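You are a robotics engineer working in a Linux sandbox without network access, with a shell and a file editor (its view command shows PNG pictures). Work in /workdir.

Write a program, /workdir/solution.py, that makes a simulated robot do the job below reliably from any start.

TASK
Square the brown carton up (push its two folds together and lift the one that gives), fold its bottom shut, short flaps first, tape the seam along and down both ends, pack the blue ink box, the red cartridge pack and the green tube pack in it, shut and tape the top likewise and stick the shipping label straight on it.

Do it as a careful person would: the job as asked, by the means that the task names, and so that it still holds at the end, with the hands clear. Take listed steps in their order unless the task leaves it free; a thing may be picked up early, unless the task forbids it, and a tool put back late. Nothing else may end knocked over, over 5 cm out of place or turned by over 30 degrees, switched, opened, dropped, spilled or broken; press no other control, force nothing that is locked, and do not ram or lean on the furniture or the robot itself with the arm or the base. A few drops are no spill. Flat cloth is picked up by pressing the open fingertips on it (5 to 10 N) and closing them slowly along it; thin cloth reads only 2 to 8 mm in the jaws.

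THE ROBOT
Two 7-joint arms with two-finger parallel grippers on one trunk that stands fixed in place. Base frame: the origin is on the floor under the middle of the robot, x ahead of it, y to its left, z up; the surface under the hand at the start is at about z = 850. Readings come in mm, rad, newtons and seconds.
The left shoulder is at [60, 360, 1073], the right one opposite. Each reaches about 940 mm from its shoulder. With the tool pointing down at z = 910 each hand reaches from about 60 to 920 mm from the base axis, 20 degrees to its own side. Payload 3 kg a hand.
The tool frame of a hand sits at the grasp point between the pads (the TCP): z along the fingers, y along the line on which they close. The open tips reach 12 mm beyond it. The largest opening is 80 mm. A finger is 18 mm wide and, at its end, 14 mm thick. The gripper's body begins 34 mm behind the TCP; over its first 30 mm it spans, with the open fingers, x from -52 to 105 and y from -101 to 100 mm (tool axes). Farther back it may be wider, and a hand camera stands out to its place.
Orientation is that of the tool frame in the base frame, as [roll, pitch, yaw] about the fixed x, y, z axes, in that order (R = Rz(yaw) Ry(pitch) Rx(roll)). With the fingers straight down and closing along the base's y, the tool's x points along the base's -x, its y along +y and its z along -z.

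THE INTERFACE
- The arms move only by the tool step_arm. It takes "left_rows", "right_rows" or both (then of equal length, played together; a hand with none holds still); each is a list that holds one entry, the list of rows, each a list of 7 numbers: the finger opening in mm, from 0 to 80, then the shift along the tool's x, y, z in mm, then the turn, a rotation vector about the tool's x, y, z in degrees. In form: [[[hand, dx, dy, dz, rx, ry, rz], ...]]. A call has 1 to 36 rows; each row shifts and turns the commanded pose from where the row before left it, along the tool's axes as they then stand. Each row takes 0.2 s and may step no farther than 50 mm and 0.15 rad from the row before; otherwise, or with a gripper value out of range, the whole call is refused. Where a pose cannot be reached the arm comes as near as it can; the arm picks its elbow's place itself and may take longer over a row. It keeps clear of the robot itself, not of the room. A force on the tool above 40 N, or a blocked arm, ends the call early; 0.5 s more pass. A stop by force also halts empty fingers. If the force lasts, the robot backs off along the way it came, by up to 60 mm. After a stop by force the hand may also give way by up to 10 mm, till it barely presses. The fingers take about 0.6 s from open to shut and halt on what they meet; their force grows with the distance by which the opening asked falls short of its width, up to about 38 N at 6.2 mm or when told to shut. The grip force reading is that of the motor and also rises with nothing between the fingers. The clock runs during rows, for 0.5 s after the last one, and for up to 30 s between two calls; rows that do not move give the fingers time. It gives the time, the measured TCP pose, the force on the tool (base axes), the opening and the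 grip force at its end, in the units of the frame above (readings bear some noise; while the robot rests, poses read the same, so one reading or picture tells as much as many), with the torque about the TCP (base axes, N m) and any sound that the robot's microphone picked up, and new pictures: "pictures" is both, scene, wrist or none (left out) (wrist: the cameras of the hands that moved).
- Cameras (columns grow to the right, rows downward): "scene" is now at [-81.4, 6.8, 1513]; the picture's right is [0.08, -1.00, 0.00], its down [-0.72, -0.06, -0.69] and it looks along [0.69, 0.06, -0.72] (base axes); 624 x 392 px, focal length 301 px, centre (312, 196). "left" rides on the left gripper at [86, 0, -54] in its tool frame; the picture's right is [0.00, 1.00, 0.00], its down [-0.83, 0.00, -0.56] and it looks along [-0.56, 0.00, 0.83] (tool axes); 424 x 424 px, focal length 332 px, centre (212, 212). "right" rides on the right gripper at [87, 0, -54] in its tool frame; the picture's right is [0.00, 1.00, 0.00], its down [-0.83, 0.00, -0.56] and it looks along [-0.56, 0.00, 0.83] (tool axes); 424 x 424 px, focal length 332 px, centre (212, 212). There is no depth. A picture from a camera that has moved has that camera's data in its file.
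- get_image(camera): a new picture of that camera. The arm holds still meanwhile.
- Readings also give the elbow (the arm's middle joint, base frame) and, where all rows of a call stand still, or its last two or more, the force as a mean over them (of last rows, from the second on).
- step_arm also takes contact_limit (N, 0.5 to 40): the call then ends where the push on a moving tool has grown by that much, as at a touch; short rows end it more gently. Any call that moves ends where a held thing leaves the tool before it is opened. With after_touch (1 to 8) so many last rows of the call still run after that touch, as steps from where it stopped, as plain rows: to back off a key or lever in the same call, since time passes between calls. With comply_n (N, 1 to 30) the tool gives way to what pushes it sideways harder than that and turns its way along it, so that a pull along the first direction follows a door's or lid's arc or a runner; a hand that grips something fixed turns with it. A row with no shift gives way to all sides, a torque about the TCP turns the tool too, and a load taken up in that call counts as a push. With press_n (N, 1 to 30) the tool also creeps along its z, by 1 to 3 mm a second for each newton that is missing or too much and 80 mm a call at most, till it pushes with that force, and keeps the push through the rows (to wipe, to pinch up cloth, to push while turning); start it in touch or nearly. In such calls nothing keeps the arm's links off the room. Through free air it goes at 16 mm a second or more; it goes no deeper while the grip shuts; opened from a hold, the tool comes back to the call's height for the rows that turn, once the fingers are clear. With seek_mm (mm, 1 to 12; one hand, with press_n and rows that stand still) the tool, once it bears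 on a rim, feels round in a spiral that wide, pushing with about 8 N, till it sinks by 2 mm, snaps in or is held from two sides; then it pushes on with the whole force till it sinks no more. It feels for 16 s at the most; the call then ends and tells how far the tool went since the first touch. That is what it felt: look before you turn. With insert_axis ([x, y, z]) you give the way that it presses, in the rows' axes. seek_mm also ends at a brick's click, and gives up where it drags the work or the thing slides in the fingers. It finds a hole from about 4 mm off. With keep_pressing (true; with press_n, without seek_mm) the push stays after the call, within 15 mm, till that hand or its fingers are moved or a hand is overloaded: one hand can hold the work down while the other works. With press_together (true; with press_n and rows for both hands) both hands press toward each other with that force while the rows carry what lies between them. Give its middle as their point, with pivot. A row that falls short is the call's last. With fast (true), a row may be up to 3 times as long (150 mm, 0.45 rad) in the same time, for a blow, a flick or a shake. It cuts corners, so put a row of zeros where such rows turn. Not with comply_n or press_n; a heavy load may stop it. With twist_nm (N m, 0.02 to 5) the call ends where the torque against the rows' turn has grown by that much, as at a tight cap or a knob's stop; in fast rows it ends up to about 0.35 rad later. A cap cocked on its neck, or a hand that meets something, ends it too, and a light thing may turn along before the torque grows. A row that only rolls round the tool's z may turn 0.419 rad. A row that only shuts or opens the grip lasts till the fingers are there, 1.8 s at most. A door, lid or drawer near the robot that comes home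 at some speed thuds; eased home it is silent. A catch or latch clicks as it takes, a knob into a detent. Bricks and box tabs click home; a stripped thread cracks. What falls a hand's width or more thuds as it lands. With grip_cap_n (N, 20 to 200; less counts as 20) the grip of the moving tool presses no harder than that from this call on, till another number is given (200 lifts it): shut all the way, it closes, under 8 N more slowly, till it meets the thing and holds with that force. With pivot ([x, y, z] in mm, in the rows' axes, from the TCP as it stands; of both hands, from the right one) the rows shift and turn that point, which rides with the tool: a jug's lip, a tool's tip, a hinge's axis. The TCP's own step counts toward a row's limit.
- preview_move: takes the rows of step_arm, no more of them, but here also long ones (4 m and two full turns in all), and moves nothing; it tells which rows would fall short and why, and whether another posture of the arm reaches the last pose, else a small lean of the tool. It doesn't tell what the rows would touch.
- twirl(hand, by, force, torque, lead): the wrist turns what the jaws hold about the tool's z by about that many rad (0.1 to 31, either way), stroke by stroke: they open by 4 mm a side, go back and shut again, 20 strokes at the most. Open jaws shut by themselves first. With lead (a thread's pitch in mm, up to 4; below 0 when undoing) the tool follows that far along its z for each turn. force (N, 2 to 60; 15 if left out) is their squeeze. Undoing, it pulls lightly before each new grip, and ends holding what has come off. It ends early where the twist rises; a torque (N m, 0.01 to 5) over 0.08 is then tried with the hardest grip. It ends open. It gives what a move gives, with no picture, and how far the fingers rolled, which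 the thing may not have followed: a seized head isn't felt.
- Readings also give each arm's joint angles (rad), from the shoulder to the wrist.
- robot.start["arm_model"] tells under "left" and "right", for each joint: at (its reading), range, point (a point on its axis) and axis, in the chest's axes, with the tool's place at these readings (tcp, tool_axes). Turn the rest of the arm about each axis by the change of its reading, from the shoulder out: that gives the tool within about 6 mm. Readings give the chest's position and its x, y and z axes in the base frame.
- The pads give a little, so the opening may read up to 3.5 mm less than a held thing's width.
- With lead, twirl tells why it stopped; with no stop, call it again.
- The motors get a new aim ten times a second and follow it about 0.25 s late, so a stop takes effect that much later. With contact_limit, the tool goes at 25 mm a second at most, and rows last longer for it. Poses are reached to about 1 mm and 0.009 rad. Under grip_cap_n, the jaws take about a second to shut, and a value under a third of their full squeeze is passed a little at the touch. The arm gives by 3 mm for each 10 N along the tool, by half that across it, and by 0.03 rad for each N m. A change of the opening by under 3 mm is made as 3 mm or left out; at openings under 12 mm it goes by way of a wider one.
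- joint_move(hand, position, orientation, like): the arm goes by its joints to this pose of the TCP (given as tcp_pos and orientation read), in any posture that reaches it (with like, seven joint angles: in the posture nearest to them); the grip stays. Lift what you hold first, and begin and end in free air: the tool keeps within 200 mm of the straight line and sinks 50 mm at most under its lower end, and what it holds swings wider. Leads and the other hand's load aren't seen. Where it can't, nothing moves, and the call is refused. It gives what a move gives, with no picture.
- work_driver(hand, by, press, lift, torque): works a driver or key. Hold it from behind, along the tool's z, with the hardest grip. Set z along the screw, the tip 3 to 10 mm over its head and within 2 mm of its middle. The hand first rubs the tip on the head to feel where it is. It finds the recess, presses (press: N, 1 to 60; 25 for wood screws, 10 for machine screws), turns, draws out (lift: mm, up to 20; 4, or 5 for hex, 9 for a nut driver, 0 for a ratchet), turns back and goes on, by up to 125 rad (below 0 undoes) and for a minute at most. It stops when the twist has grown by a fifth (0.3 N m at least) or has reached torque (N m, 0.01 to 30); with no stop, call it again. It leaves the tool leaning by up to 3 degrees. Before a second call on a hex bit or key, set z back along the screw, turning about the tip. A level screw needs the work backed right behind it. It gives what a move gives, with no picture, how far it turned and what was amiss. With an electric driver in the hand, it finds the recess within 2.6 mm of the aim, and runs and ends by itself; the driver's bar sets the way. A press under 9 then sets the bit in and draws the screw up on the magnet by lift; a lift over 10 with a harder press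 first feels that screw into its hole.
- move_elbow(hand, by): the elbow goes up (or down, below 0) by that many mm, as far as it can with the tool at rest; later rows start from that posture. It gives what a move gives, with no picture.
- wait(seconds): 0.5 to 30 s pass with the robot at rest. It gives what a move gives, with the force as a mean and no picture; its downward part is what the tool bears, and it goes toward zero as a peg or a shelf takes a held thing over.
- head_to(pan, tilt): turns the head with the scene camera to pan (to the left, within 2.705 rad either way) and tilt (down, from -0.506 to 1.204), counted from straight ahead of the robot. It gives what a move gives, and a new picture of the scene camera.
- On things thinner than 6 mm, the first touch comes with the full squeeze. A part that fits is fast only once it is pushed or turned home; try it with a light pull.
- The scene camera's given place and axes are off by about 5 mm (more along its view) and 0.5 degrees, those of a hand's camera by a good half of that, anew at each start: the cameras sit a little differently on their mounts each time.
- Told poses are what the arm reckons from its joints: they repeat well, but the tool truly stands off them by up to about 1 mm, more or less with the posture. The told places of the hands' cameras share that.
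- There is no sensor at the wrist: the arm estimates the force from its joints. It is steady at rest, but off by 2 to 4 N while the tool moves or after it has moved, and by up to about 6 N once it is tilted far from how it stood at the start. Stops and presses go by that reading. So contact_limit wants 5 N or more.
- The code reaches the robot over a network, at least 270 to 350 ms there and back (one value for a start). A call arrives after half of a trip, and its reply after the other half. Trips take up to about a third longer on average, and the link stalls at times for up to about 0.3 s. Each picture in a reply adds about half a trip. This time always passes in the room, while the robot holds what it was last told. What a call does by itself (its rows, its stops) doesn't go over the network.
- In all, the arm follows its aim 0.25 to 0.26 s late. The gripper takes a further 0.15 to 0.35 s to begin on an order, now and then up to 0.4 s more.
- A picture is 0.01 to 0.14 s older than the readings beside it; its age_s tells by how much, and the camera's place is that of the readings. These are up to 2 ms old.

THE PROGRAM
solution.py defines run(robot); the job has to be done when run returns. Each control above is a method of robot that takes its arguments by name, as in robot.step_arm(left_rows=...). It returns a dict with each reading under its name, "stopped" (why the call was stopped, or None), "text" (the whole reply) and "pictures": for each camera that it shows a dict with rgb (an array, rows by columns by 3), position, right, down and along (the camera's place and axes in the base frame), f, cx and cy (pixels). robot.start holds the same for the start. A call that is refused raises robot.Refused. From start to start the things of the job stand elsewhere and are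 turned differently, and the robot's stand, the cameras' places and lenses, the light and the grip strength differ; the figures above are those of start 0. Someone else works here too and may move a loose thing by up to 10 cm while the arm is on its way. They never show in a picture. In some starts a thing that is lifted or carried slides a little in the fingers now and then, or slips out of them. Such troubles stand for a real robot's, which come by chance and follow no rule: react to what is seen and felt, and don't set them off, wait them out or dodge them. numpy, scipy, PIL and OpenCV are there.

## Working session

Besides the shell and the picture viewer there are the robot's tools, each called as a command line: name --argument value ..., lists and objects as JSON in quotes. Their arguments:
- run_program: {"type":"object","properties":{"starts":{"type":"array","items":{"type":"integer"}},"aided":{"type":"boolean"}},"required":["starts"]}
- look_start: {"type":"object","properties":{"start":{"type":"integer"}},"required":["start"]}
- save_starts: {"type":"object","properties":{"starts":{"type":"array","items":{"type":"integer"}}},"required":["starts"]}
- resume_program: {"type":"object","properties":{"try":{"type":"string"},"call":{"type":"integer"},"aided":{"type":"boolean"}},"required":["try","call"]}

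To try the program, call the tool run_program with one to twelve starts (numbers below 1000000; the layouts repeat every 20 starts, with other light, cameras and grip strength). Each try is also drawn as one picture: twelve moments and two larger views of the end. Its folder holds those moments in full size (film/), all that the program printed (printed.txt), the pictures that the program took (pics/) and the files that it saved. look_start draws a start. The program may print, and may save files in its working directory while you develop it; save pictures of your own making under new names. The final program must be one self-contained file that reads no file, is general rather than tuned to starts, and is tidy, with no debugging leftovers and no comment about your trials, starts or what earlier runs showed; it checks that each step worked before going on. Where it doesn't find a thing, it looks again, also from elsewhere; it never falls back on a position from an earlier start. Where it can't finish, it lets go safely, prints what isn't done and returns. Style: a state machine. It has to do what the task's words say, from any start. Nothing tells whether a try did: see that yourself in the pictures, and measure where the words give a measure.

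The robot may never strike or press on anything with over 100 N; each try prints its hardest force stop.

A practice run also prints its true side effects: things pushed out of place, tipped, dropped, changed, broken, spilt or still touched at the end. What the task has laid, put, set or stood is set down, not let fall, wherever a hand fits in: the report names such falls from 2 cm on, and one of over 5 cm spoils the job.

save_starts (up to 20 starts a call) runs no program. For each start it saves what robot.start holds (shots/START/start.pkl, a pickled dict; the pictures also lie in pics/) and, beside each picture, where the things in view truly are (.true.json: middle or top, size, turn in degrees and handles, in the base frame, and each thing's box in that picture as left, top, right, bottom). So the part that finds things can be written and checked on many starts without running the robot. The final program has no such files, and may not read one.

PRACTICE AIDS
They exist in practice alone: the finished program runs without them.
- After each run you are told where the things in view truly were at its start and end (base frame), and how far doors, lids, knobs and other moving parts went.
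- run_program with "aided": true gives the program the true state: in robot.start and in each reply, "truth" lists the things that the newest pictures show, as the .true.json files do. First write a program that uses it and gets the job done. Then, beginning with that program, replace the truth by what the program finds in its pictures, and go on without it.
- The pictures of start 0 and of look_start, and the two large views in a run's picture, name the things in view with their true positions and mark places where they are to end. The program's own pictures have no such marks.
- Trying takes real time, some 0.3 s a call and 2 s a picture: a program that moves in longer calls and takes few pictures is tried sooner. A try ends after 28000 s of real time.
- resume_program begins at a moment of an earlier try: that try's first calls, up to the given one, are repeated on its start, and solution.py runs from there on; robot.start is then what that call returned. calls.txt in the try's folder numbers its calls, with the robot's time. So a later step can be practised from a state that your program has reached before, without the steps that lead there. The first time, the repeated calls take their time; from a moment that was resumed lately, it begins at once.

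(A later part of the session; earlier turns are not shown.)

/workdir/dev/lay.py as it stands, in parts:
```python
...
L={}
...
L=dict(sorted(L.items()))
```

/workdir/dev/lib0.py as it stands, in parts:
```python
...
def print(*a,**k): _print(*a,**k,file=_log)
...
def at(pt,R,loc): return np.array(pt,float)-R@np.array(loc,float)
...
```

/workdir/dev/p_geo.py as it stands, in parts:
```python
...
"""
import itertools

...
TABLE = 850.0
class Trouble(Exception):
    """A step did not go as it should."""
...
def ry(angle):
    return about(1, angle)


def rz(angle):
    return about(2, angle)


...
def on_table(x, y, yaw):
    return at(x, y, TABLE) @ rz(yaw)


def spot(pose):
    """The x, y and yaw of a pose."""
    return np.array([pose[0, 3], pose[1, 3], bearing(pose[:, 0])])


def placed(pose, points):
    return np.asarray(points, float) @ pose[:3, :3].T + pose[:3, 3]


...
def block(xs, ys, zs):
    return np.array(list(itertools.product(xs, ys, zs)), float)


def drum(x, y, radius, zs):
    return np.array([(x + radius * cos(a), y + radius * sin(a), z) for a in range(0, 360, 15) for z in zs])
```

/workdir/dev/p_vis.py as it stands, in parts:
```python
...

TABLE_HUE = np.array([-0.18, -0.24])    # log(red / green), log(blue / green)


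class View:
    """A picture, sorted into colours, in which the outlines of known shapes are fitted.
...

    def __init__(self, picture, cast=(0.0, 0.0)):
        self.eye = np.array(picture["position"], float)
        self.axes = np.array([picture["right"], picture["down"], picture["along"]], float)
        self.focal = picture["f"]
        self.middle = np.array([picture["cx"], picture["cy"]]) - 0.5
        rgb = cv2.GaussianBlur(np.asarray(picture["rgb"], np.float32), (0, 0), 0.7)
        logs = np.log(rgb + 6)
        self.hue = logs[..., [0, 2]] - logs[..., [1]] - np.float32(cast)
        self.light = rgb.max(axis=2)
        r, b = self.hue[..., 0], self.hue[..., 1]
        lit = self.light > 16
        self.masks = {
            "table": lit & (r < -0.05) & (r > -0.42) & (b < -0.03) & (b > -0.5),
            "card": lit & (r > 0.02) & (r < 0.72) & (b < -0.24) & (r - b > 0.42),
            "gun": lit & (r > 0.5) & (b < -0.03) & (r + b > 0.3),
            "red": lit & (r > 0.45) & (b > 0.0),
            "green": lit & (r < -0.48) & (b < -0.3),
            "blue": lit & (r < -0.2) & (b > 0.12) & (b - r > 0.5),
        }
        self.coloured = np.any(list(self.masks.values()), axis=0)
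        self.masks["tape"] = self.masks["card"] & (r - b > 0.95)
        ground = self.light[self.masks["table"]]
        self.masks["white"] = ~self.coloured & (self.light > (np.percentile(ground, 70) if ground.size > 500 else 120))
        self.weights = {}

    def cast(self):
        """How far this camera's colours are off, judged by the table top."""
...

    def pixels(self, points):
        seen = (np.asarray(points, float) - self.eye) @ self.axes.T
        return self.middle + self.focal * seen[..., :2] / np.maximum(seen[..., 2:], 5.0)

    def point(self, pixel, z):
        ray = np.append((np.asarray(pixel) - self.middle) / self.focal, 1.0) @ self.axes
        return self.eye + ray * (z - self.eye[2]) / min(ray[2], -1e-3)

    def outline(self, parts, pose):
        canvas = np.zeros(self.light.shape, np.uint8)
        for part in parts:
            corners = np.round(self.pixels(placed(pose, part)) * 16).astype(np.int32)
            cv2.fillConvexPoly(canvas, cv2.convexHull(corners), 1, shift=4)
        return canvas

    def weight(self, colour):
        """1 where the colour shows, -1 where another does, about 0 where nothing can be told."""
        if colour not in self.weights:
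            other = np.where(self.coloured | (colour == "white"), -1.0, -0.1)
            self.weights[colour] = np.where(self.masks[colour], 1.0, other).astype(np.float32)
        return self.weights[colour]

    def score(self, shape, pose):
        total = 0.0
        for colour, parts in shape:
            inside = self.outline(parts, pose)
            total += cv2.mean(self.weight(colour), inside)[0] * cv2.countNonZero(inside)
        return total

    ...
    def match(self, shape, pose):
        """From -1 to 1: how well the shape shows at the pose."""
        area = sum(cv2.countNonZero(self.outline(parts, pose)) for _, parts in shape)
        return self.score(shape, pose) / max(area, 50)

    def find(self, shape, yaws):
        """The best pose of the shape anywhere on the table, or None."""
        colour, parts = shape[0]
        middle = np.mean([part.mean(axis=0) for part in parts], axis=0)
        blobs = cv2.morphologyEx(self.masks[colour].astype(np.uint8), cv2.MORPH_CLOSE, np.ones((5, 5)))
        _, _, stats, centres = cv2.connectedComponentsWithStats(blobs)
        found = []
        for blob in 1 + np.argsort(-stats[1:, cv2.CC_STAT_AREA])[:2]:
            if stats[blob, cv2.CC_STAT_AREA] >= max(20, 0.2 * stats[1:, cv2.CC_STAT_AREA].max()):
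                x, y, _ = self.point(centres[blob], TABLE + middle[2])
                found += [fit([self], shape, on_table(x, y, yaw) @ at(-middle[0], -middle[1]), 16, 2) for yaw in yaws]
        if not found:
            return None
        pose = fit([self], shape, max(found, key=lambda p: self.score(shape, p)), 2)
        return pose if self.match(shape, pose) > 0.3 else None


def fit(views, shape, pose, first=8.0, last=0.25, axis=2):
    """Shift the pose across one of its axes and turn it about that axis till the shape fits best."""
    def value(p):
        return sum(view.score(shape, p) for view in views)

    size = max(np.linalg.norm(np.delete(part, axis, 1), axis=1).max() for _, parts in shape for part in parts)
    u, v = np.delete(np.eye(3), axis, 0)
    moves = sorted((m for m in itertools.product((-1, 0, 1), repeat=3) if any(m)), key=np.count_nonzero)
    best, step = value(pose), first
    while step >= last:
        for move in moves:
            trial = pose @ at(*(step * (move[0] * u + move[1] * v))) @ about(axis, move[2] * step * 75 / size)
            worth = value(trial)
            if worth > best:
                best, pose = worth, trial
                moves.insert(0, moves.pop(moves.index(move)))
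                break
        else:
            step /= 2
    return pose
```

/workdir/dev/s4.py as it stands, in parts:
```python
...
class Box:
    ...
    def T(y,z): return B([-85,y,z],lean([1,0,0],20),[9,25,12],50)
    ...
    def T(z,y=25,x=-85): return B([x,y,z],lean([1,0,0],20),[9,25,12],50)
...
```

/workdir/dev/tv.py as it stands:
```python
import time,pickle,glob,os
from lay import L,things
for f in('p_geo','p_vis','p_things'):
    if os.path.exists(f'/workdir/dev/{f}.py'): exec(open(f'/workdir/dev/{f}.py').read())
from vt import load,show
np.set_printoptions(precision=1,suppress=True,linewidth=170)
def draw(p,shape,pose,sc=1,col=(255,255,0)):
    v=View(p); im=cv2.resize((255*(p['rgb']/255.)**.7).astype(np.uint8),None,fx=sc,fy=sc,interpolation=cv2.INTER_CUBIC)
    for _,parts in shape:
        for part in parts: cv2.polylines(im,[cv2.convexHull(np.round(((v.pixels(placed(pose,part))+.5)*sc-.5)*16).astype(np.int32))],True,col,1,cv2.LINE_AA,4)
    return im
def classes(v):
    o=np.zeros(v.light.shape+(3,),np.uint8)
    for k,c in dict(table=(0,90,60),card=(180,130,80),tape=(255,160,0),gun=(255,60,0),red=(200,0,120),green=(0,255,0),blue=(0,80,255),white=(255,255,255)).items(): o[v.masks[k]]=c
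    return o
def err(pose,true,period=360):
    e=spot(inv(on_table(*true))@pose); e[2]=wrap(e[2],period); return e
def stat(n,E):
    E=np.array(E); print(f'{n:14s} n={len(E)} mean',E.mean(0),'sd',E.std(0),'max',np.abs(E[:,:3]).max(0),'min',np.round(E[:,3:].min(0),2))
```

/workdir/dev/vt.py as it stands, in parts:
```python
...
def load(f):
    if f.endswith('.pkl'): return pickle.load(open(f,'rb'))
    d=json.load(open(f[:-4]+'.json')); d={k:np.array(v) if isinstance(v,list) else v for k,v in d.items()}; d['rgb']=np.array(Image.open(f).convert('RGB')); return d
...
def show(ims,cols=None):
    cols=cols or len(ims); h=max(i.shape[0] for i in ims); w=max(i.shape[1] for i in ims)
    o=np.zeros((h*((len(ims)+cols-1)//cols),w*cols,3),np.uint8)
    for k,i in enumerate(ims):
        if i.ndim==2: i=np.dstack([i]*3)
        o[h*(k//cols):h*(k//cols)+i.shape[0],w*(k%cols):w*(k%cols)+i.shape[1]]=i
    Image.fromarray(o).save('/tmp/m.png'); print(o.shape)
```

View /tmp/m.png

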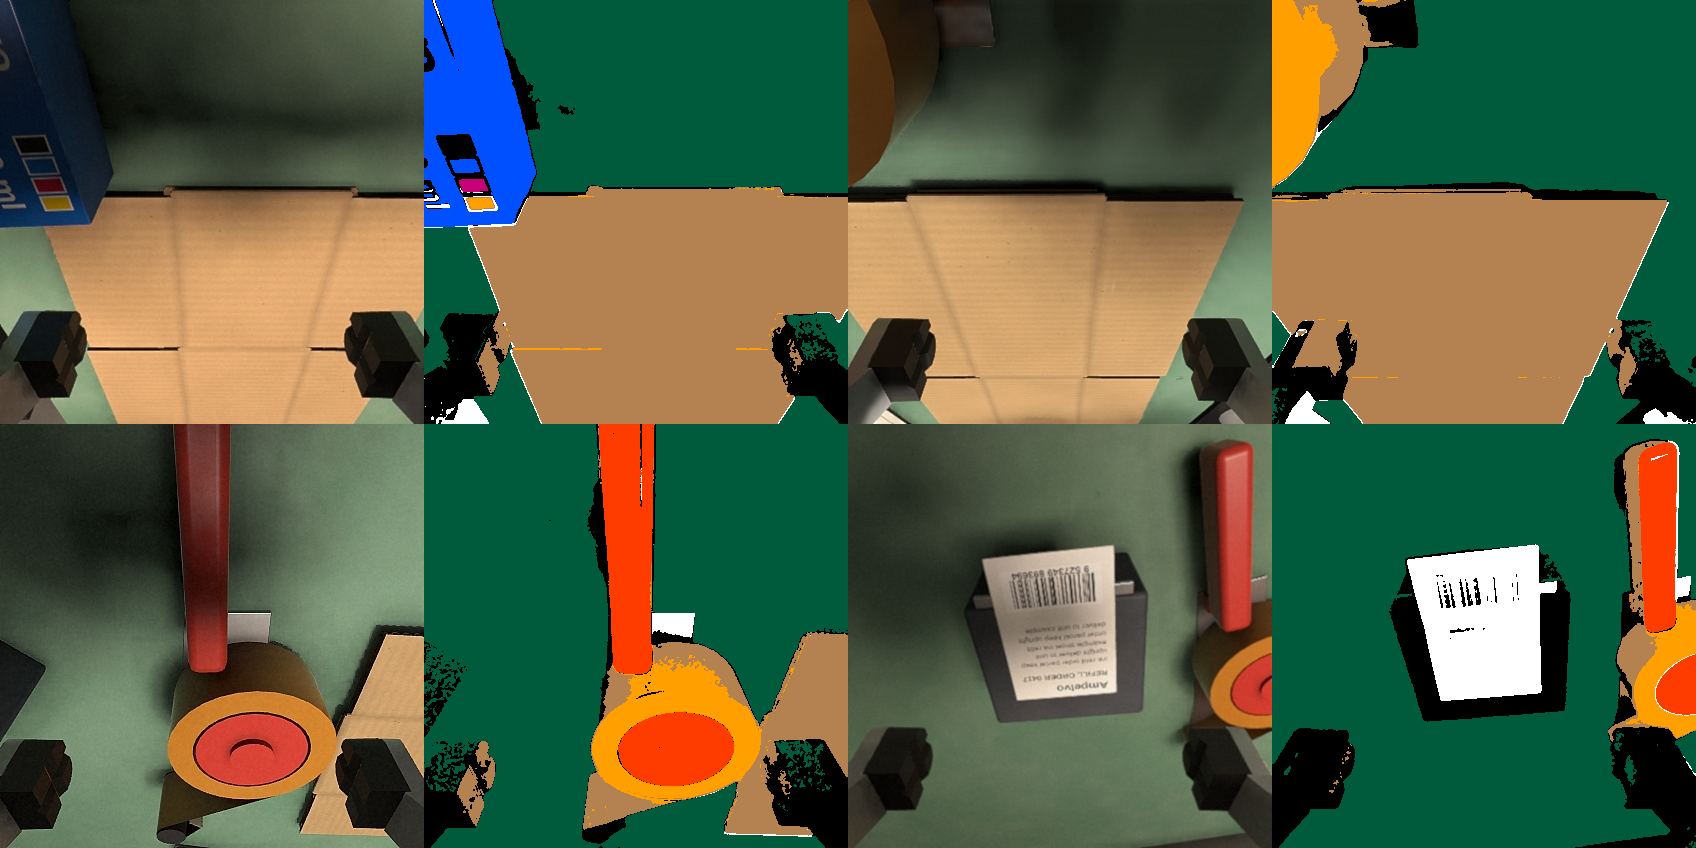

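```bash
cd /workdir/dev; python3 - <<'E'
s=open('p_vis.py').read()
i=s.index('def fit(')
s=s[:i]+'''def fit(views, shape, pose, first=8.0, last=0.25, free=(0, 1, 5)):
    """Nudge the pose till the shape fits best.

    free names the ways it may go: 0 to 2 shift it along its own axes, 3 to 5 turn it about them.
    """
    def value(p):
        return sum(view.score(shape, p) for view in views)

    size = max(np.linalg.norm(part, axis=1).max() for _, parts in shape for part in parts)
    moves = sorted((m for m in itertools.product((-1, 0, 1), repeat=len(free)) if any(m)), key=np.count_nonzero)
    best, step = value(pose), first
    while step >= last:
        for move in moves:
            nudge = np.zeros(6)
            nudge[list(free)] = step * np.array(move)
            a, b, c = nudge[3:] * 75 / size
            trial = pose @ at(*nudge[:3]) @ rx(a) @ ry(b) @ rz(c)
            worth = value(trial)
            if worth > best:
                best, pose = worth, trial
                moves.insert(0, moves.pop(moves.index(move)))
                break
        else:
            step /= 2
    return pose


'''
s=s.replace('''    def __init__(self, picture, cast=(0.0, 0.0)):
        self.eye = np.array(picture["position"], float)
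        self.axes = np.array([picture["right"], picture["down"], picture["along"]], float)
''','''    def __init__(self, picture, cast=(0.0, 0.0), offset=(0.0, 0.0, 0.0)):
        self.axes = np.array([picture["right"], picture["down"], picture["along"]], float)
        self.eye = np.array(picture["position"], float) + offset @ self.axes
''')
s=s.replace('''        self.weights = {}

    def cast''','''        self.masks["dark"] = self.light < 0.42 * np.percentile(self.light, 90)
        self.weights = {}

    def cast''').replace('(colour == "white")','(colour in ("white", "dark"))')
open('p_vis.py','w').write(s)
E
cat > /tmp/t1.py <<'E'
exec(open('tv.py').read())
CAMP=np.array([86.5,0,-54.]); CAMR=np.column_stack([[0,1,0],[-.826,0,-.5635],[-.5635,0,.826]])
def tool(p):
    A=np.column_stack([p['right'],p['down'],p['along']]); R=Rotation.from_matrix(A@CAMR.T).as_matrix(); T=np.eye(4); T[:3,:3]=R; T[:3,3]=p['position']-R@CAMP; return T
ims=[]
for k in (1,2,6,8):
  for n in('flatl','flatr'):
    p=load(L[k]['dir']+f'/{n}.pkl'); T=tool(p)
    sh=[('dark',[np.vstack([block((-8,8),(s*40,s*43),(-8,8)),block((-9,9),(s*43,s*54),(-10,12))]) for s in(1,-1)])]
    v=View(p); P=fit([v],sh,T,2,.12,(0,1,2)); print((inv(T)@P)[:3,3])
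    im=draw(p,sh,P,3); ims.append(np.hstack([im[290*3:,:120*3],im[290*3:,-120*3:]]))
show(ims[:4],2)
E
PYTHONPATH=. python3 /tmp/t1.py
```

```text
Traceback (most recent call last):
  File "/tmp/t1.py", line 1, in <module>
    exec(open('tv.py').read())
    ~~~~^^^^^^^^^^^^^^^^^^^^^^
  File "<string>", line 4, in <module>
  File "<string>", line 7, in <module>
ModuleNotFoundError: No module named 'cv2'
```

```bash
cd /workdir/dev; cat > py.sh <<'E'
#!/bin/bash
# run a script from stdin/file with tv.py loaded
cd /workdir/dev; (echo "import sys; sys.path.insert(0,'/workdir/dev'); exec(open('/workdir/dev/tv.py').read())"; cat "$@") > /tmp/_run.py; python3 /tmp/_run.py
E
chmod +x py.sh; cat >> tv.py <<'E'
CAMP=np.array([86.5,0,-54.]); CAMR=np.column_stack([[0,1,0],[-.826,0,-.5635],[-.5635,0,.826]])
def tool(p):
    A=np.column_stack([p['right'],p['down'],p['along']]); R=Rotation.from_matrix(A@CAMR.T).as_matrix(); T=np.eye(4); T[:3,:3]=R; T[:3,3]=p['position']-R@CAMP; return T
E
./py.sh /tmp/t1.py
```

```text
[ 1.6  1.  -2.6]
[ 2.4 -2.   1.1]
[-1.5 -4.5 -0. ]
[-3.9 -0.4 -2.9]
[-0.6  1.9 -1.9]
[-4.2  3.6  2.2]
[-2.1 -2.   0. ]
[-1.6 -0.8 -0.6]
(804, 1440, 3)
```

View /tmp/m.png

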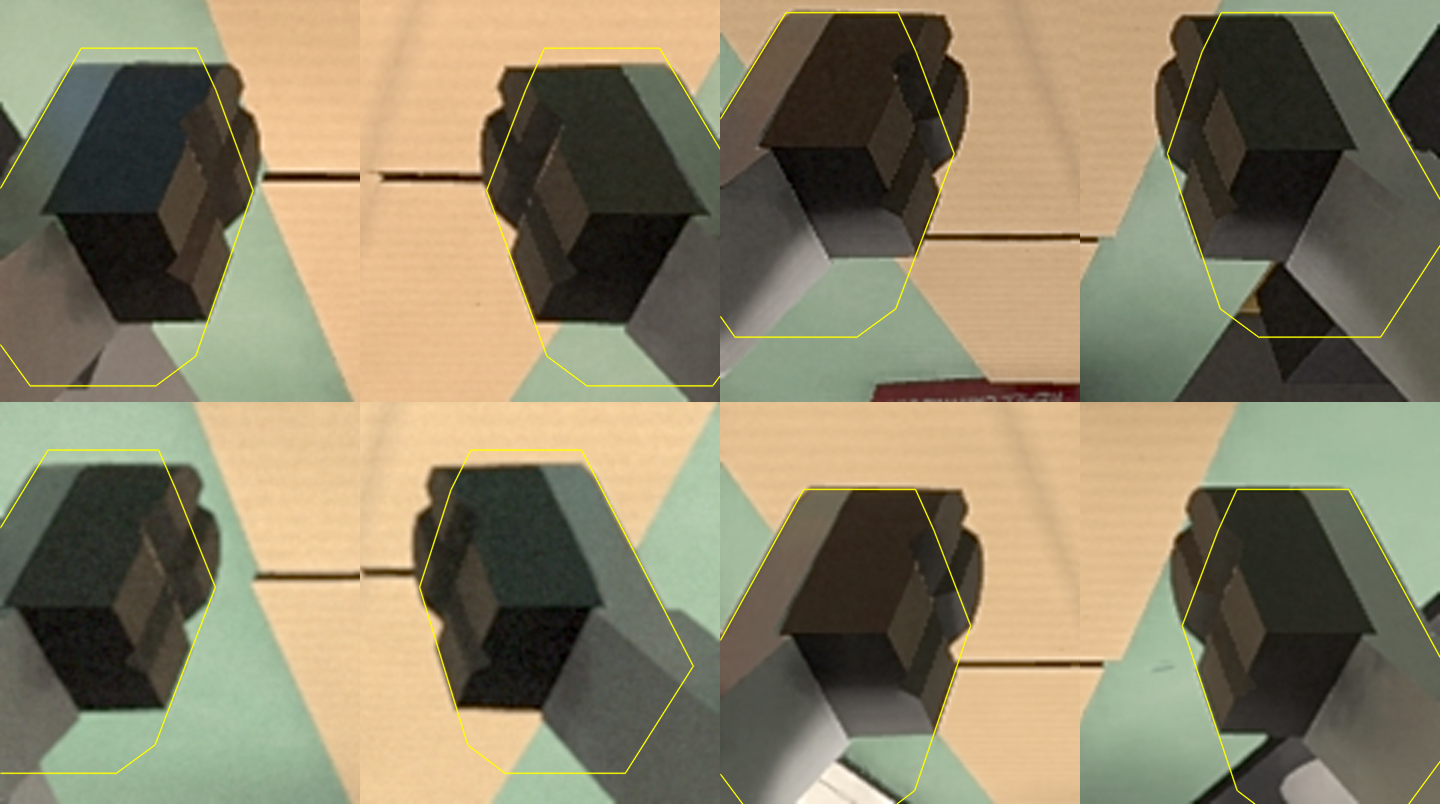

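```bash
cd /workdir/dev; python3 - <<'E'
s=open('p_vis.py').read()
s=s.replace('''        self.masks["dark"] = self.light < 0.42 * np.percentile(self.light, 90)
''','').replace('(colour in ("white", "dark"))','(colour == "white")')
s=s.replace('''    def pixels(self''','''    def offset(self):
        """How far a hand camera sits off its told place, judged by the open fingertips."""
        zoom, top, width = 3, 275, 130
        tips = []
        for half in (self.light[top:, :width], self.light[top:, :-width - 1:-1]):
            shade = np.sqrt(cv2.resize(half, None, fx=zoom, fy=zoom, interpolation=cv2.INTER_CUBIC).clip(0, 130))
            down, inward = np.gradient(cv2.GaussianBlur(shade, (0, 0), zoom))
            front = np.roll(cv2.blur(-down, (20 * zoom, 1)), 20 * zoom, axis=1).clip(0)
            pad = np.roll(cv2.blur(inward, (1, 10 * zoom)), -26 * zoom, axis=0).clip(0)
            tips.append(np.array(np.unravel_index(np.argmax(front * pad), shade.shape)) / zoom)
        (row_a, in_a), (row_b, in_b) = tips
        seen = np.array([(in_a - in_b) / 2, top + (row_a + row_b) / 2 - self.middle[1], self.focal])
        offset = FINGERTIPS - seen * PAD_SPAN / (self.light.shape[1] - in_a - in_b)
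        return offset if abs(row_a - row_b) < 8 and np.abs(offset).max() < 12 else None

    def pixels(self''')
s=s.replace('''log(blue / green)
''','''log(blue / green)
FINGERTIPS = np.array([0.0, 31.0, 98.0])    # in a hand camera's axes
PAD_SPAN = 76.0
''',1)
open('p_vis.py','w').write(s)
E
./py.sh <<'E'
O=[]
for k in L:
  if not os.path.exists(L[k]['dir']+'/flatl.pkl'): continue
  for ns in(('flatl','parkl','red'),('flatr','parkr','label')):
    o=[View(load(L[k]['dir']+f'/{n}.pkl')).offset() for n in ns]; O.append(o[0])
    if k<8 or o[0] is None: print(k,*o)
O=np.array([o for o in O if o is not None]); print(O.mean(0),O.std(0))
E
```

```text
0 [ 1.   3.1 -2.6] [ 1.2  3.1 -2.7] [ 1.   3.  -2.7]
0 [ 1.   5.1 -3.5] [ 1.   5.1 -4. ] [ 1.   5.1 -4.1]
1 [-1.   1.5  0.9] [-0.9  1.6  0.5] [-1.6  2.1  1.9]
1 [ 1.8  5.4 -3.7] [ 1.8  5.4 -3.8] [ 1.9  5.4 -4.1]
2 [ 4.3  0.6 -3. ] [ 4.5  0.4 -3.7] [ 4.4  0.6 -3.5]
2 [ 0.4 -1.9 -3.7] [ 0.3 -2.  -4.1] [ 0.3 -1.9 -4. ]
3 [0.2 4.6 2.6] [-0.2  5.1  3.8] [0.4 5.2 2.4]
3 [ 0.6 -0.3  1.3] [ 0.3 -0.3  1.1] [ 0.5 -0.3  0.9]
5 [-1.4  3.3 -2.5] [-1.3  3.3 -2.9] None
5 [2.3 1.1 2.8] [2.2 1.4 2.7] [2.3 1.1 2.6]
6 [-1.9  0.7 -1.4] [-2.   0.5 -2.1] [-2.1  0.6 -2.1]
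6 [-3.8 -0.8 -5.5] [-3.9 -1.  -6.3] [-4.  -0.7 -6.1]
7 [-2.5 -0.3 -2.5] [-2.4 -0.3 -3.3] [-1.7  0.3 -0.9]
7 [ 0.7  3.1 -1.8] [ 0.6  3.1 -2.1] [ 0.7  3.  -2.3]
11 None [-4.   1.8 -1.1] [-3.9  1.7 -1.4]
[-0.4  1.8 -2.6] [1.8 2.1 2.9]
```

```bash
cd /workdir/dev; sed -i 's/np.array(\[0.0, 31.0, 98.0\])/np.array([0.0, 29.2, 100.6])/' p_vis.py
./py.sh <<'E'
ims=[]
for k in (1,2,7,9,13,16):
    p=load(L[k]['dir']+'/scene.pkl'); v=View(p); v=View(p,v.cast()); c=classes(v)
    for n in('green','red'):
        u,w=v.pixels([*L[k][n][:2],865]).astype(int)
        for im in(p['rgb'],c): ims.append(cv2.resize(im[w-20:w+20,u-24:u+24],None,fx=4,fy=4,interpolation=cv2.INTER_NEAREST))
show(ims,8)
E
```

```text
(480, 1536, 3)
```

View /tmp/m.png

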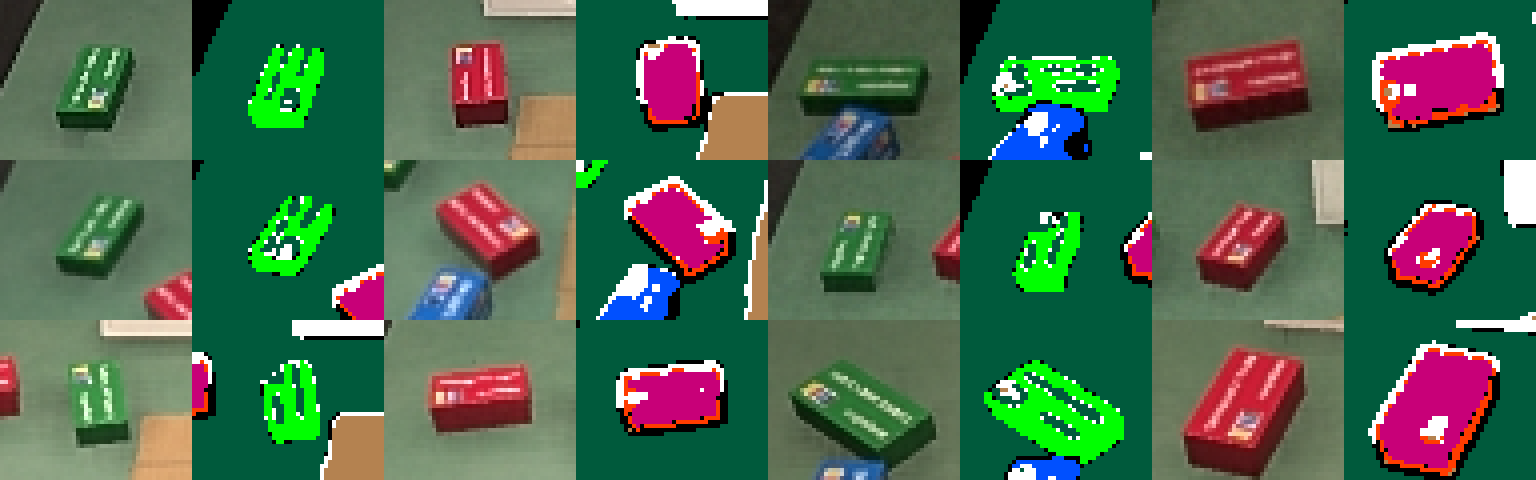

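```bash
cd /workdir/dev; python3 - <<'E'
s=open('p_vis.py').read()
s=s.replace('''        self.weights = {}

    def cast''','''        for printed in ("red", "green", "blue", "white"):
            solid = cv2.morphologyEx(self.masks[printed].astype(np.uint8), cv2.MORPH_CLOSE, np.ones((7, 7)))
            self.masks[printed] = cv2.morphologyEx(solid, cv2.MORPH_OPEN, np.ones((3, 3))) > 0
        self.weights = {}

    def cast''')
open('p_vis.py','w').write(s)
E
cat >> tv.py <<'E'
_C={}
def V(k,n,cal=True):
    cam='s' if n=='scene' else 'l' if n in('flatl','blue','red','green','parkl') else 'r'
    if (k,cam) not in _C:
        ns=dict(s=['scene'],l=['parkl','flatl','blue'],r=['parkr','flatr','gun'])[cam]; vs=[View(load(L[k]['dir']+f'/{m}.pkl')) for m in ns]
        _C[k,cam]=(vs[0].cast(),np.zeros(3) if cam=='s' else np.median([o for o in(v.offset() for v in vs) if o is not None],axis=0))
    return View(load(L[k]['dir']+f'/{n}.pkl'),_C[k,cam][0],_C[k,cam][1]*cal)
KS=[k for k in L if os.path.exists(L[k]['dir']+'/flatl.pkl')]
E
./py.sh <<'E'
P={n:[(n,[block((-a/2,a/2),(-b/2,b/2),(0,c))])] for n,(a,b,c) in dict(blue=(128,44,44),red=(95,55,34),green=(105,52,26)).items()}
FLAT=[('card',[block((-129,129),(-182,182),(3,10)), block((-50,50),(-186,186),(2,10))])]
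GUN=[('gun',[block((-60,67),(-11,11),(13,45)),drum(126,25,38,(58,))])]
LAB=[('white',[block((-57,57),(-38,38),(75,))])]
for cal in(0,1):
    print('cal',cal)
    for n,sh,vn in [(n,P[n],[n]) for n in P]+[('flat',FLAT,['flatl','flatr']),('gun',GUN,['gun']),('label',LAB,['label'])]:
        E=[]
        for k in KS:
            vs=[V(k,m,cal) for m in vn]; p=fit(vs,sh,on_table(*L[k][n])@at(4,-5)@rz(3)); E.append([*err(p,L[k][n]),vs[0].match(sh,p)])
        stat(n,E)
E
```

```text
cal 0
blue           n=15 mean [-0.6  0.5  0.   0.5] sd [2.8 2.9 0.4 0.2] max [5.4 5.2 0.9] min [0.3]
red            n=15 mean [-0.2  0.  -0.1  0.5] sd [2.6 2.9 0.7 0.2] max [5.3 5.8 1.6] min [0.2]
green          n=15 mean [-0.9 -0.6  0.2  0.2] sd [2.4 2.9 1.1 0.3] max [4.5 5.5 3. ] min [-0.3]
flat           n=15 mean [-0.1  1.5 -0.7  0.9] sd [3.8 1.9 0.8 0. ] max [8.5 5.7 1.9] min [0.8]
gun            n=15 mean [-0.2 -0.4  0.5  0.8] sd [3.4 1.9 0.4 0. ] max [5.9 4.  1.6] min [0.8]
label          n=15 mean [0.2 0.2 0.2 0.8] sd [2.9 1.7 0.4 0.1] max [5.7 3.5 1.3] min [0.5]
cal 1
blue           n=15 mean [-0.4  0.2 -0.   0.5] sd [1.3 1.2 0.3 0.2] max [3.2 2.1 0.5] min [0.2]
red            n=15 mean [-0.2 -0.3 -0.   0.5] sd [1.3 1.  0.4 0.2] max [2.3 1.9 1.1] min [0.2]
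green          n=15 mean [-0.4 -0.3  0.1  0.2] sd [1.3 1.3 0.8 0.3] max [2.8 2.6 1.5] min [-0.3]
flat           n=15 mean [ 0.3  0.8 -0.6  0.9] sd [1.6 0.9 0.4 0. ] max [3.2 2.5 1. ] min [0.9]
gun            n=15 mean [-0.7 -0.5  0.5  0.8] sd [0.8 0.6 0.4 0. ] max [1.8 1.7 1.1] min [0.8]
label          n=15 mean [-0.8 -0.4 -1.8  0.8] sd [1.7 2.2 6.9 0.1] max [ 6.   8.3 27.5] min [0.6]
```

```bash
cd /workdir/dev; ./py.sh <<'E'
P={n:[(n,[block((-a/2,a/2),(-b/2,b/2),(0,c))])] for n,(a,b,c) in dict(blue=(128,44,44),red=(95,55,34),green=(105,52,26)).items()}
P['label']=[('white',[block((-57,57),(-38,38),(75,))])]
ims=[]
for n in P:
    k=min(KS,key=lambda k: V(k,n).match(P[n],on_table(*L[k][n]))); v=V(k,n); print(n,k,v.match(P[n],on_table(*L[k][n])))
    ims+=[cv2.resize(i,None,fx=.7,fy=.7) for i in(draw(load(L[k]['dir']+f'/{n}.pkl'),P[n],on_table(*L[k][n])),classes(v))]
show(ims,4)
E
```

```text
blue 18 0.23938942578916145
red 6 0.1572398608363638
green 18 -0.28381689288231743
label 0 0.4988042794210195
(594, 1188, 3)
```

View /tmp/m.png

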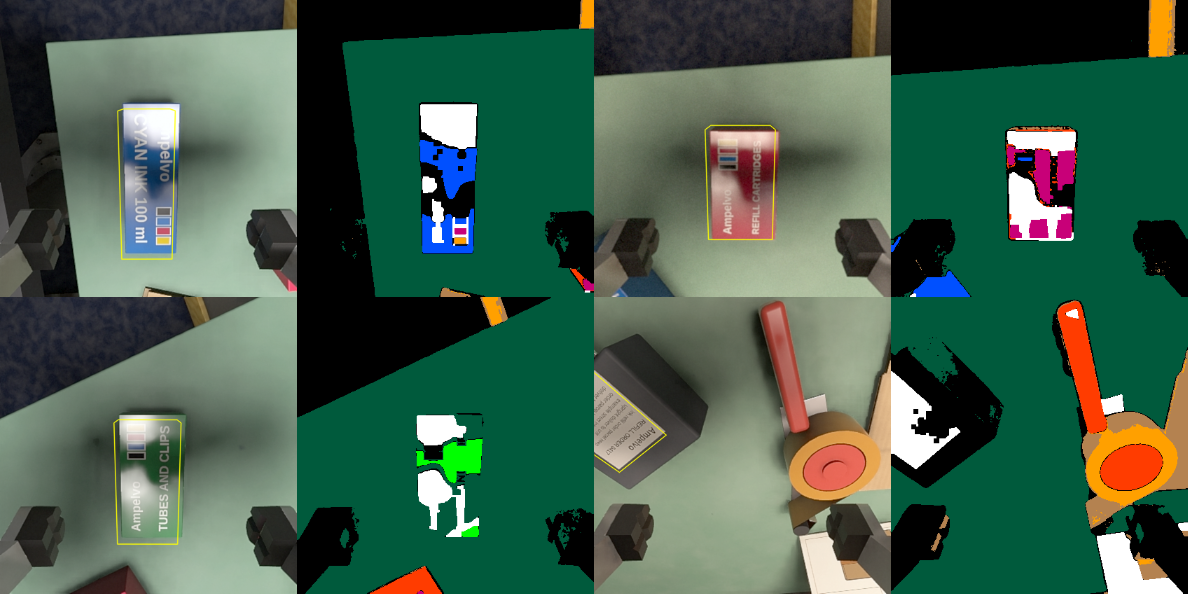

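```bash
cd /workdir/dev
./py.sh <<'E'
for t in load(L[1]['dir']+'/scene.pkl')['truth']:
    if t['name'] in('carton leaflet','label feeder','shipping label','red tape gun'): print(t)
ims=[]
LEAF=[('white',[placed(ry(20),block((0,),(-210,210),(0,297)))])]
for k in (0,2,10,16):
    p=load(L[k]['dir']+'/scene.pkl'); v=V(k,'scene'); P=v.find(LEAF,(0,40)); print(k,P is not None and spot(P),L[k].get('leaf'))
    ims+=[draw(p,LEAF,P) if P is not None else p['rgb'],classes(v)]
show([i[:330,100:560] for i in ims],4)
E
```

```text
{'name': 'shipping label', 'centre': [575.0, -490.0, 925.0], 'size': [76.0, 114.0, 0.0], 'yaw': -90.0, 'tilt': 0, 'foot_top_z': [924.0, 926.0]}
{'name': 'label feeder', 'centre': [601.0, -490.0, 887.0], 'size': [120.0, 118.0, 75.0], 'yaw': -90.0, 'tilt': 0, 'foot_top_z': [850.0, 925.0]}
{'name': 'red tape gun', 'centre': [569.0, -351.0, 879.0], 'size': [307.0, 125.0, 58.0], 'yaw': 10.0, 'tilt': 0, 'foot_top_z': [850.0, 908.0], 'handles': [[480.0, -384.0, 879.0]]}
0 [  -8.9 -433.     0.6] None
2 [  22.1 -458.7    0.5] [860.  35.  20.]
10 [  -5.1 -438.4    0.5] [781. -20.  -1.]
16 [681.1 -31.9  -6.4] [779. -44.  -5.]
(660, 1840, 3)
```

View /tmp/m.png

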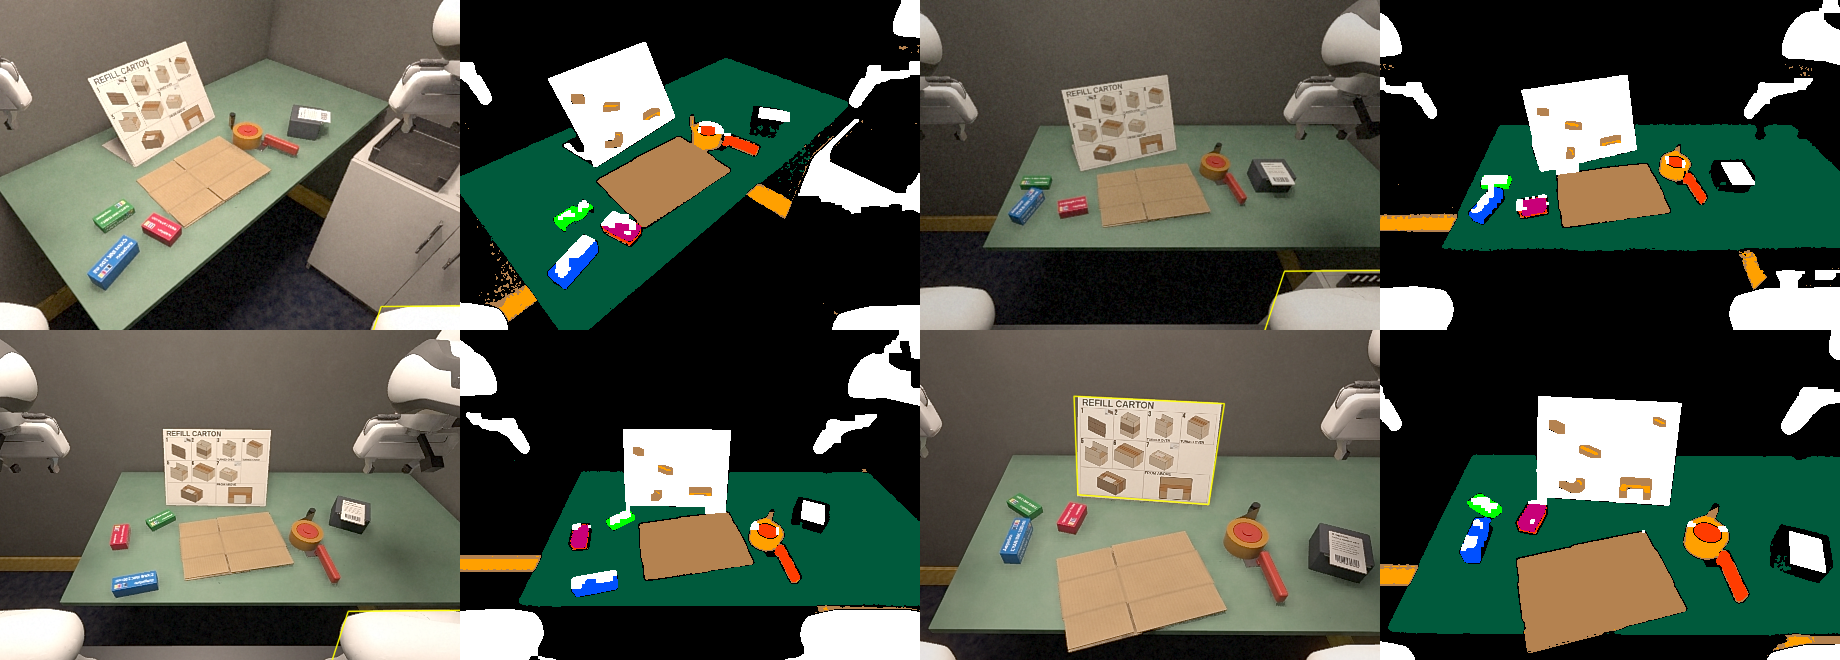

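```bash
cd /workdir; grep -h -o '"name": "carton leaflet"[^}]*' runs/034_start1/truth.json
```

```text
"name": "carton leaflet", "centre": [919.0, -20.0, 983.0], "size": [420.0, 193.0, 265.0], "yaw": -90.0, "tilt": 0, "foot_top_z": [850.0, 1115.0]
```

```bash
cd /workdir/dev; python3 - <<'E'
s=open('p_vis.py').read()
i=s.index('    def find('); j=s.index('def fit(')
s=s[:i]+'''    def table_outline(self):
        """The corners of the table top, in pixels."""
        ground = cv2.morphologyEx(self.masks["table"].astype(np.uint8), cv2.MORPH_OPEN, np.ones((7, 7)))
        patches, _ = cv2.findContours(ground, cv2.RETR_EXTERNAL, cv2.CHAIN_APPROX_SIMPLE)
        if not patches:
            raise Trouble("the table is not in sight")
        largest = max(map(cv2.contourArea, patches))
        return cv2.convexHull(np.vstack([p for p in patches if cv2.contourArea(p) > 0.15 * largest]))[:, 0]

    def find(self, shape, yaws):
        """The best pose of the shape anywhere on the table, or None."""
        colour, parts = shape[0]
        middle = np.mean([part.mean(axis=0) for part in parts], axis=0)
        blobs = cv2.morphologyEx(self.masks[colour].astype(np.uint8), cv2.MORPH_OPEN, np.ones((3, 3)))
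        _, _, stats, centres = cv2.connectedComponentsWithStats(blobs)
        table = self.table_outline()
        found = []
        for area, centre in zip(stats[1:, cv2.CC_STAT_AREA], centres[1:]):
            x, y, _ = self.point(centre, TABLE + middle[2])
            seeds = [on_table(x, y, yaw) @ at(-middle[0], -middle[1]) for yaw in yaws]
            expected = cv2.countNonZero(self.outline(parts, seeds[0]))
            if 0.25 * expected < area < 2.5 * expected and cv2.pointPolygonTest(table, tuple(centre), True) > -20:
                found += [fit([self], shape, seed, 16, 2) for seed in seeds]
        if not found:
            return None
        pose = fit([self], shape, max(found, key=lambda p: self.match(shape, p)), 2)
        return pose if self.match(shape, pose) > 0.4 else None


'''+s[j:]
s=s.replace('''        self.weights = {}

    def cast''','''        self.masks["grey"] = ~self.coloured
        self.weights = {}

    def cast''')
s=s.replace('''            self.weights[colour] = np.where(self''','''            if colour in ("red", "green", "blue"):
                other[self.masks["white"]] = 0.3    # print and glare
            self.weights[colour] = np.where(self''')
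open('p_vis.py','w').write(s)
E
cat > p_things.py <<'E'
# --------------------------------------------------------------------------- the things of the job

# shape: what the cameras see.  solids: the room it takes, each as x, y, half length, half width,
# corner radius and height.  yaws: the turns from which a search starts.
Thing = collections.namedtuple("Thing", "shape solids yaws")

CARTON, GUN, LABEL, LEAFLET = "carton", "tape gun", "shipping label", "leaflet"
BLUE, RED, GREEN = "blue ink box", "red cartridge pack", "green tube pack"
PACKS = {BLUE: (128, 44, 44), RED: (95, 55, 34), GREEN: (105, 52, 26)}

END, FLANK = 111.6, 76.6        # from the carton's middle to the creases of its short and long flaps
HALF_BOARD = 1.6
FLAP = 76.0
RIM_BOTTOM, RIM_TOP = 182.0, 107.6      # height of the upper creases, bottom up and top up


def pack_thing(name):
    length, width, height = PACKS[name]
    box = block((-length / 2, length / 2), (-width / 2, width / 2), (0, height))
    return Thing([(name.split()[0], [box])], [(0, 0, length / 2, width / 2, 0, height)], (0, 45, 90, 135))


def carton_thing(rim, long_flaps=0.0, short_flaps=0.0):
    """The squared carton, x along its seam; the upper flaps lean inward by the given angles."""
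    board = (-HALF_BOARD, HALF_BOARD)
    parts = [block((-END, END), (-FLANK, FLANK), (0,))] if rim == RIM_TOP else []
    for turn in (0, 90, 180, 270):
        out, half, top, angle = (FLANK, END, rim, long_flaps) if turn % 180 else (END, FLANK, rim - 4, short_flaps)
        crease = rz(turn) @ at(out, 0, top)
        parts.append(placed(crease, block(board, (-half, half), (-top, 0))))
        parts.append(placed(crease @ ry(-angle), block(board, (-half, half), (0, FLAP))))
    return Thing([("card", parts)], [(0, 0, END, FLANK, HALF_BOARD, rim + FLAP)], (0, 45, 90, 135))


FLAT_CARTON = Thing([("card", [block((-129, 129), (-182, 182), (3, 10)), block((-50, 50), (-186, 186), (2, 10))])],
                    [(0, 0, 129, 186, 0, 12)], (-45, 0, 45, 90))

THINGS = {
    CARTON: FLAT_CARTON,
    # x from the handle toward the roller
    GUN: Thing([("gun", [block((-60, 67), (-11, 11), (13, 45)), drum(125, 25, 38, (58,))])],
               [(4, 0, 64, 11, 0, 45), (126, 25, 0, 0, 55, 58), (212, -22, 36, 24, 0, 58)], range(0, 360, 45)),
    # on its feeder, x from the free end inward
    LABEL: Thing([("white", [block((-57, 57), (-38, 38), (75,))]), ("grey", [block((-33, 85), (-60, 60), (0, 75))])],
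                 [(26, 0, 59, 60, 0, 75), (0, 0, 57, 38, 0, 75)], range(0, 360, 45)),
    # x from its foot backward
    LEAFLET: Thing([("white", [placed(ry(27), block((0,), (-210, 210), (0, 297)))])],
                   [(97 + back, 0, 97, 210, 0, top) for back, top in ((0, 70), (30, 130), (60, 265))], (-40, 0, 40)),
    **{name: pack_thing(name) for name in PACKS},
}


E
sed -i 's/^import itertools/import collections\nimport itertools/' p_geo.py
./py.sh <<'E'
N={CARTON:'flat',GUN:'gun',LABEL:'label',LEAFLET:'leaf',BLUE:'blue',RED:'red',GREEN:'green'}
for n,t in THINGS.items():
    E=[];t0=time.time()
    for k in L:
        v=V(k,'scene'); P=v.find(t.shape,t.yaws)
        if P is None: print('miss',n,k); continue
        if N[n] in L[k]: E.append([*err(P,L[k][N[n]],360 if n in(GUN,LABEL,LEAFLET) else 180),v.match(t.shape,P)])
    stat(n[:12],E); print(round((time.time()-t0)/20,2))
E
```

```text
carton         n=20 mean [1.4 1.5 0.7 1. ] sd [5.8 5.4 0.5 0. ] max [15.4 11.2  1.6] min [0.9]
0.15
tape gun       n=20 mean [4.8 2.  1.8 0.6] sd [6.7 6.9 1.3 0. ] max [20.2 14.3  4.6] min [0.6]
0.45
shipping lab   n=20 mean [-153.   337.2   -3.6    0.8] sd [337.8 467.7  78.    0.2] max [ 929.1 1547.2  162.5] min [0.5]
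0.79
leaflet        n=15 mean [-86.5   0.7   0.2   0.9] sd [8.6 5.6 0.8 0. ] max [100.2  12.2   2.2] min [0.8]
0.11
blue ink box   n=20 mean [-0.5  5.4  0.2  0.8] sd [6.4 5.9 2.5 0.1] max [16.4 15.8  5.2] min [0.7]
0.11
red cartridg   n=20 mean [ 2.1 -1.   1.5  0.6] sd [9.2 9.3 6.7 0.1] max [19.4 18.  16.7] min [0.5]
0.11
miss green tube pack 0
miss green tube pack 5
miss green tube pack 12
green tube p   n=17 mean [ 0.9 -0.5  1.2  0.6] sd [8.3 8.9 4.2 0.1] max [20.4 17.1  8. ] min [0.5]
0.11
```

```bash
cd /workdir/dev; python3 - <<'E'
s=open('p_vis.py').read()
s=s.replace('''        self.masks["grey"] = ~self.coloured
''','''        self.masks["dark"] = self.light < 0.55 * level
''')
s=s.replace('''        self.masks["white"] = ~self.coloured & (self.light > (np.percentile(ground, 70) if ground.size > 500 else 120))
''','''        level = np.percentile(ground, 70) if ground.size > 500 else 120
        self.masks["white"] = ~self.coloured & (self.light > level)
''')
s=s.replace('''self.coloured | (colour == "white")''','''self.coloured | (colour in ("white", "dark"))''')
s=s.replace('''("red", "green", "blue"):
                other''','''("red", "green", "blue", "dark"):
                other''')
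s=s.replace('''cv2.MORPH_OPEN, np.ones((3, 3)))
        _, _, stats''','''cv2.MORPH_OPEN, np.ones((2, 2)))
        _, _, stats''')
open('p_vis.py','w').write(s)
E
sed -i 's/("grey"/("dark"/' p_things.py
./py.sh <<'E'
ims=[]
for n,m in((LABEL,'label'),(GREEN,'green')):
    t=THINGS[n]
    for k in L:
        v=V(k,'scene'); P=v.find(t.shape,t.yaws); T=fit([v],t.shape,on_table(*L[k][m]))
        if P is None or np.abs(err(P,L[k][m],360 if n==LABEL else 180)).max()>22:
            print(n,k,P is not None and (spot(P),round(v.match(t.shape,P),2)),spot(T),round(v.match(t.shape,T),2))
            u,w=v.pixels([*L[k][m][:2],875]).astype(int)
            for im in(load(L[k]['dir']+'/scene.pkl')['rgb'],classes(v)): ims.append(cv2.resize(im[w-30:w+30,u-32:u+32],None,fx=3,fy=3,interpolation=cv2.INTER_NEAREST))
show(ims,8)
E
```

```text
shipping label 1 (array([ 459.4, 1025.2,  -60.2]), 0.65) [ 564.9 -479.9   -4.4] 0.41
shipping label 2 (array([487.5, 952.3, -69.5]), 0.64) [ 603.3 -509.    -0.3] 0.5
shipping label 3 (array([1070.7,  169.6,   57.3]), 0.49) [ 583.7 -486.    -2.9] 0.43
shipping label 4 (array([978.6, 425.2, 151.8]), 0.6) [ 957.2 -351.5   36.4] 0.49
shipping label 6 (array([539.3, 830.8, -78.7]), 0.62) [ 610.3 -513.5   -2.2] 0.46
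shipping label 10 (array([ 99.6, 368.8, -71.3]), 0.58) [ 563.3 -515.5  -27.3] 0.47
shipping label 13 (array([609.2, 740.9, 178.3]), 0.6) [ 677.3 -483.    -2.2] 0.45
shipping label 14 (array([436. , 986.7, -60.9]), 0.64) [ 428.8 -600.2   -4.6] 0.46
shipping label 15 (array([ 494.1, -603. ,  154.5]), 0.64) [ 482.8 -601.9  -19.3] 0.61
shipping label 18 (array([ 621.3,  812.1, -179.7]), 0.61) [ 581.6 -581.4  -11.5] 0.59
shipping label 19 (array([127.7, 381.8, -72.6]), 0.63) [ 601.1 -521.9   -1.9] 0.52
green tube pack 0 False [477.7 279.3 -51.4] 0.37
green tube pack 5 False [583.2 314.8 -76.6] 0.29
green tube pack 12 False [634.4 338.7 -25.1] 0.31
(720, 1536, 3)
```

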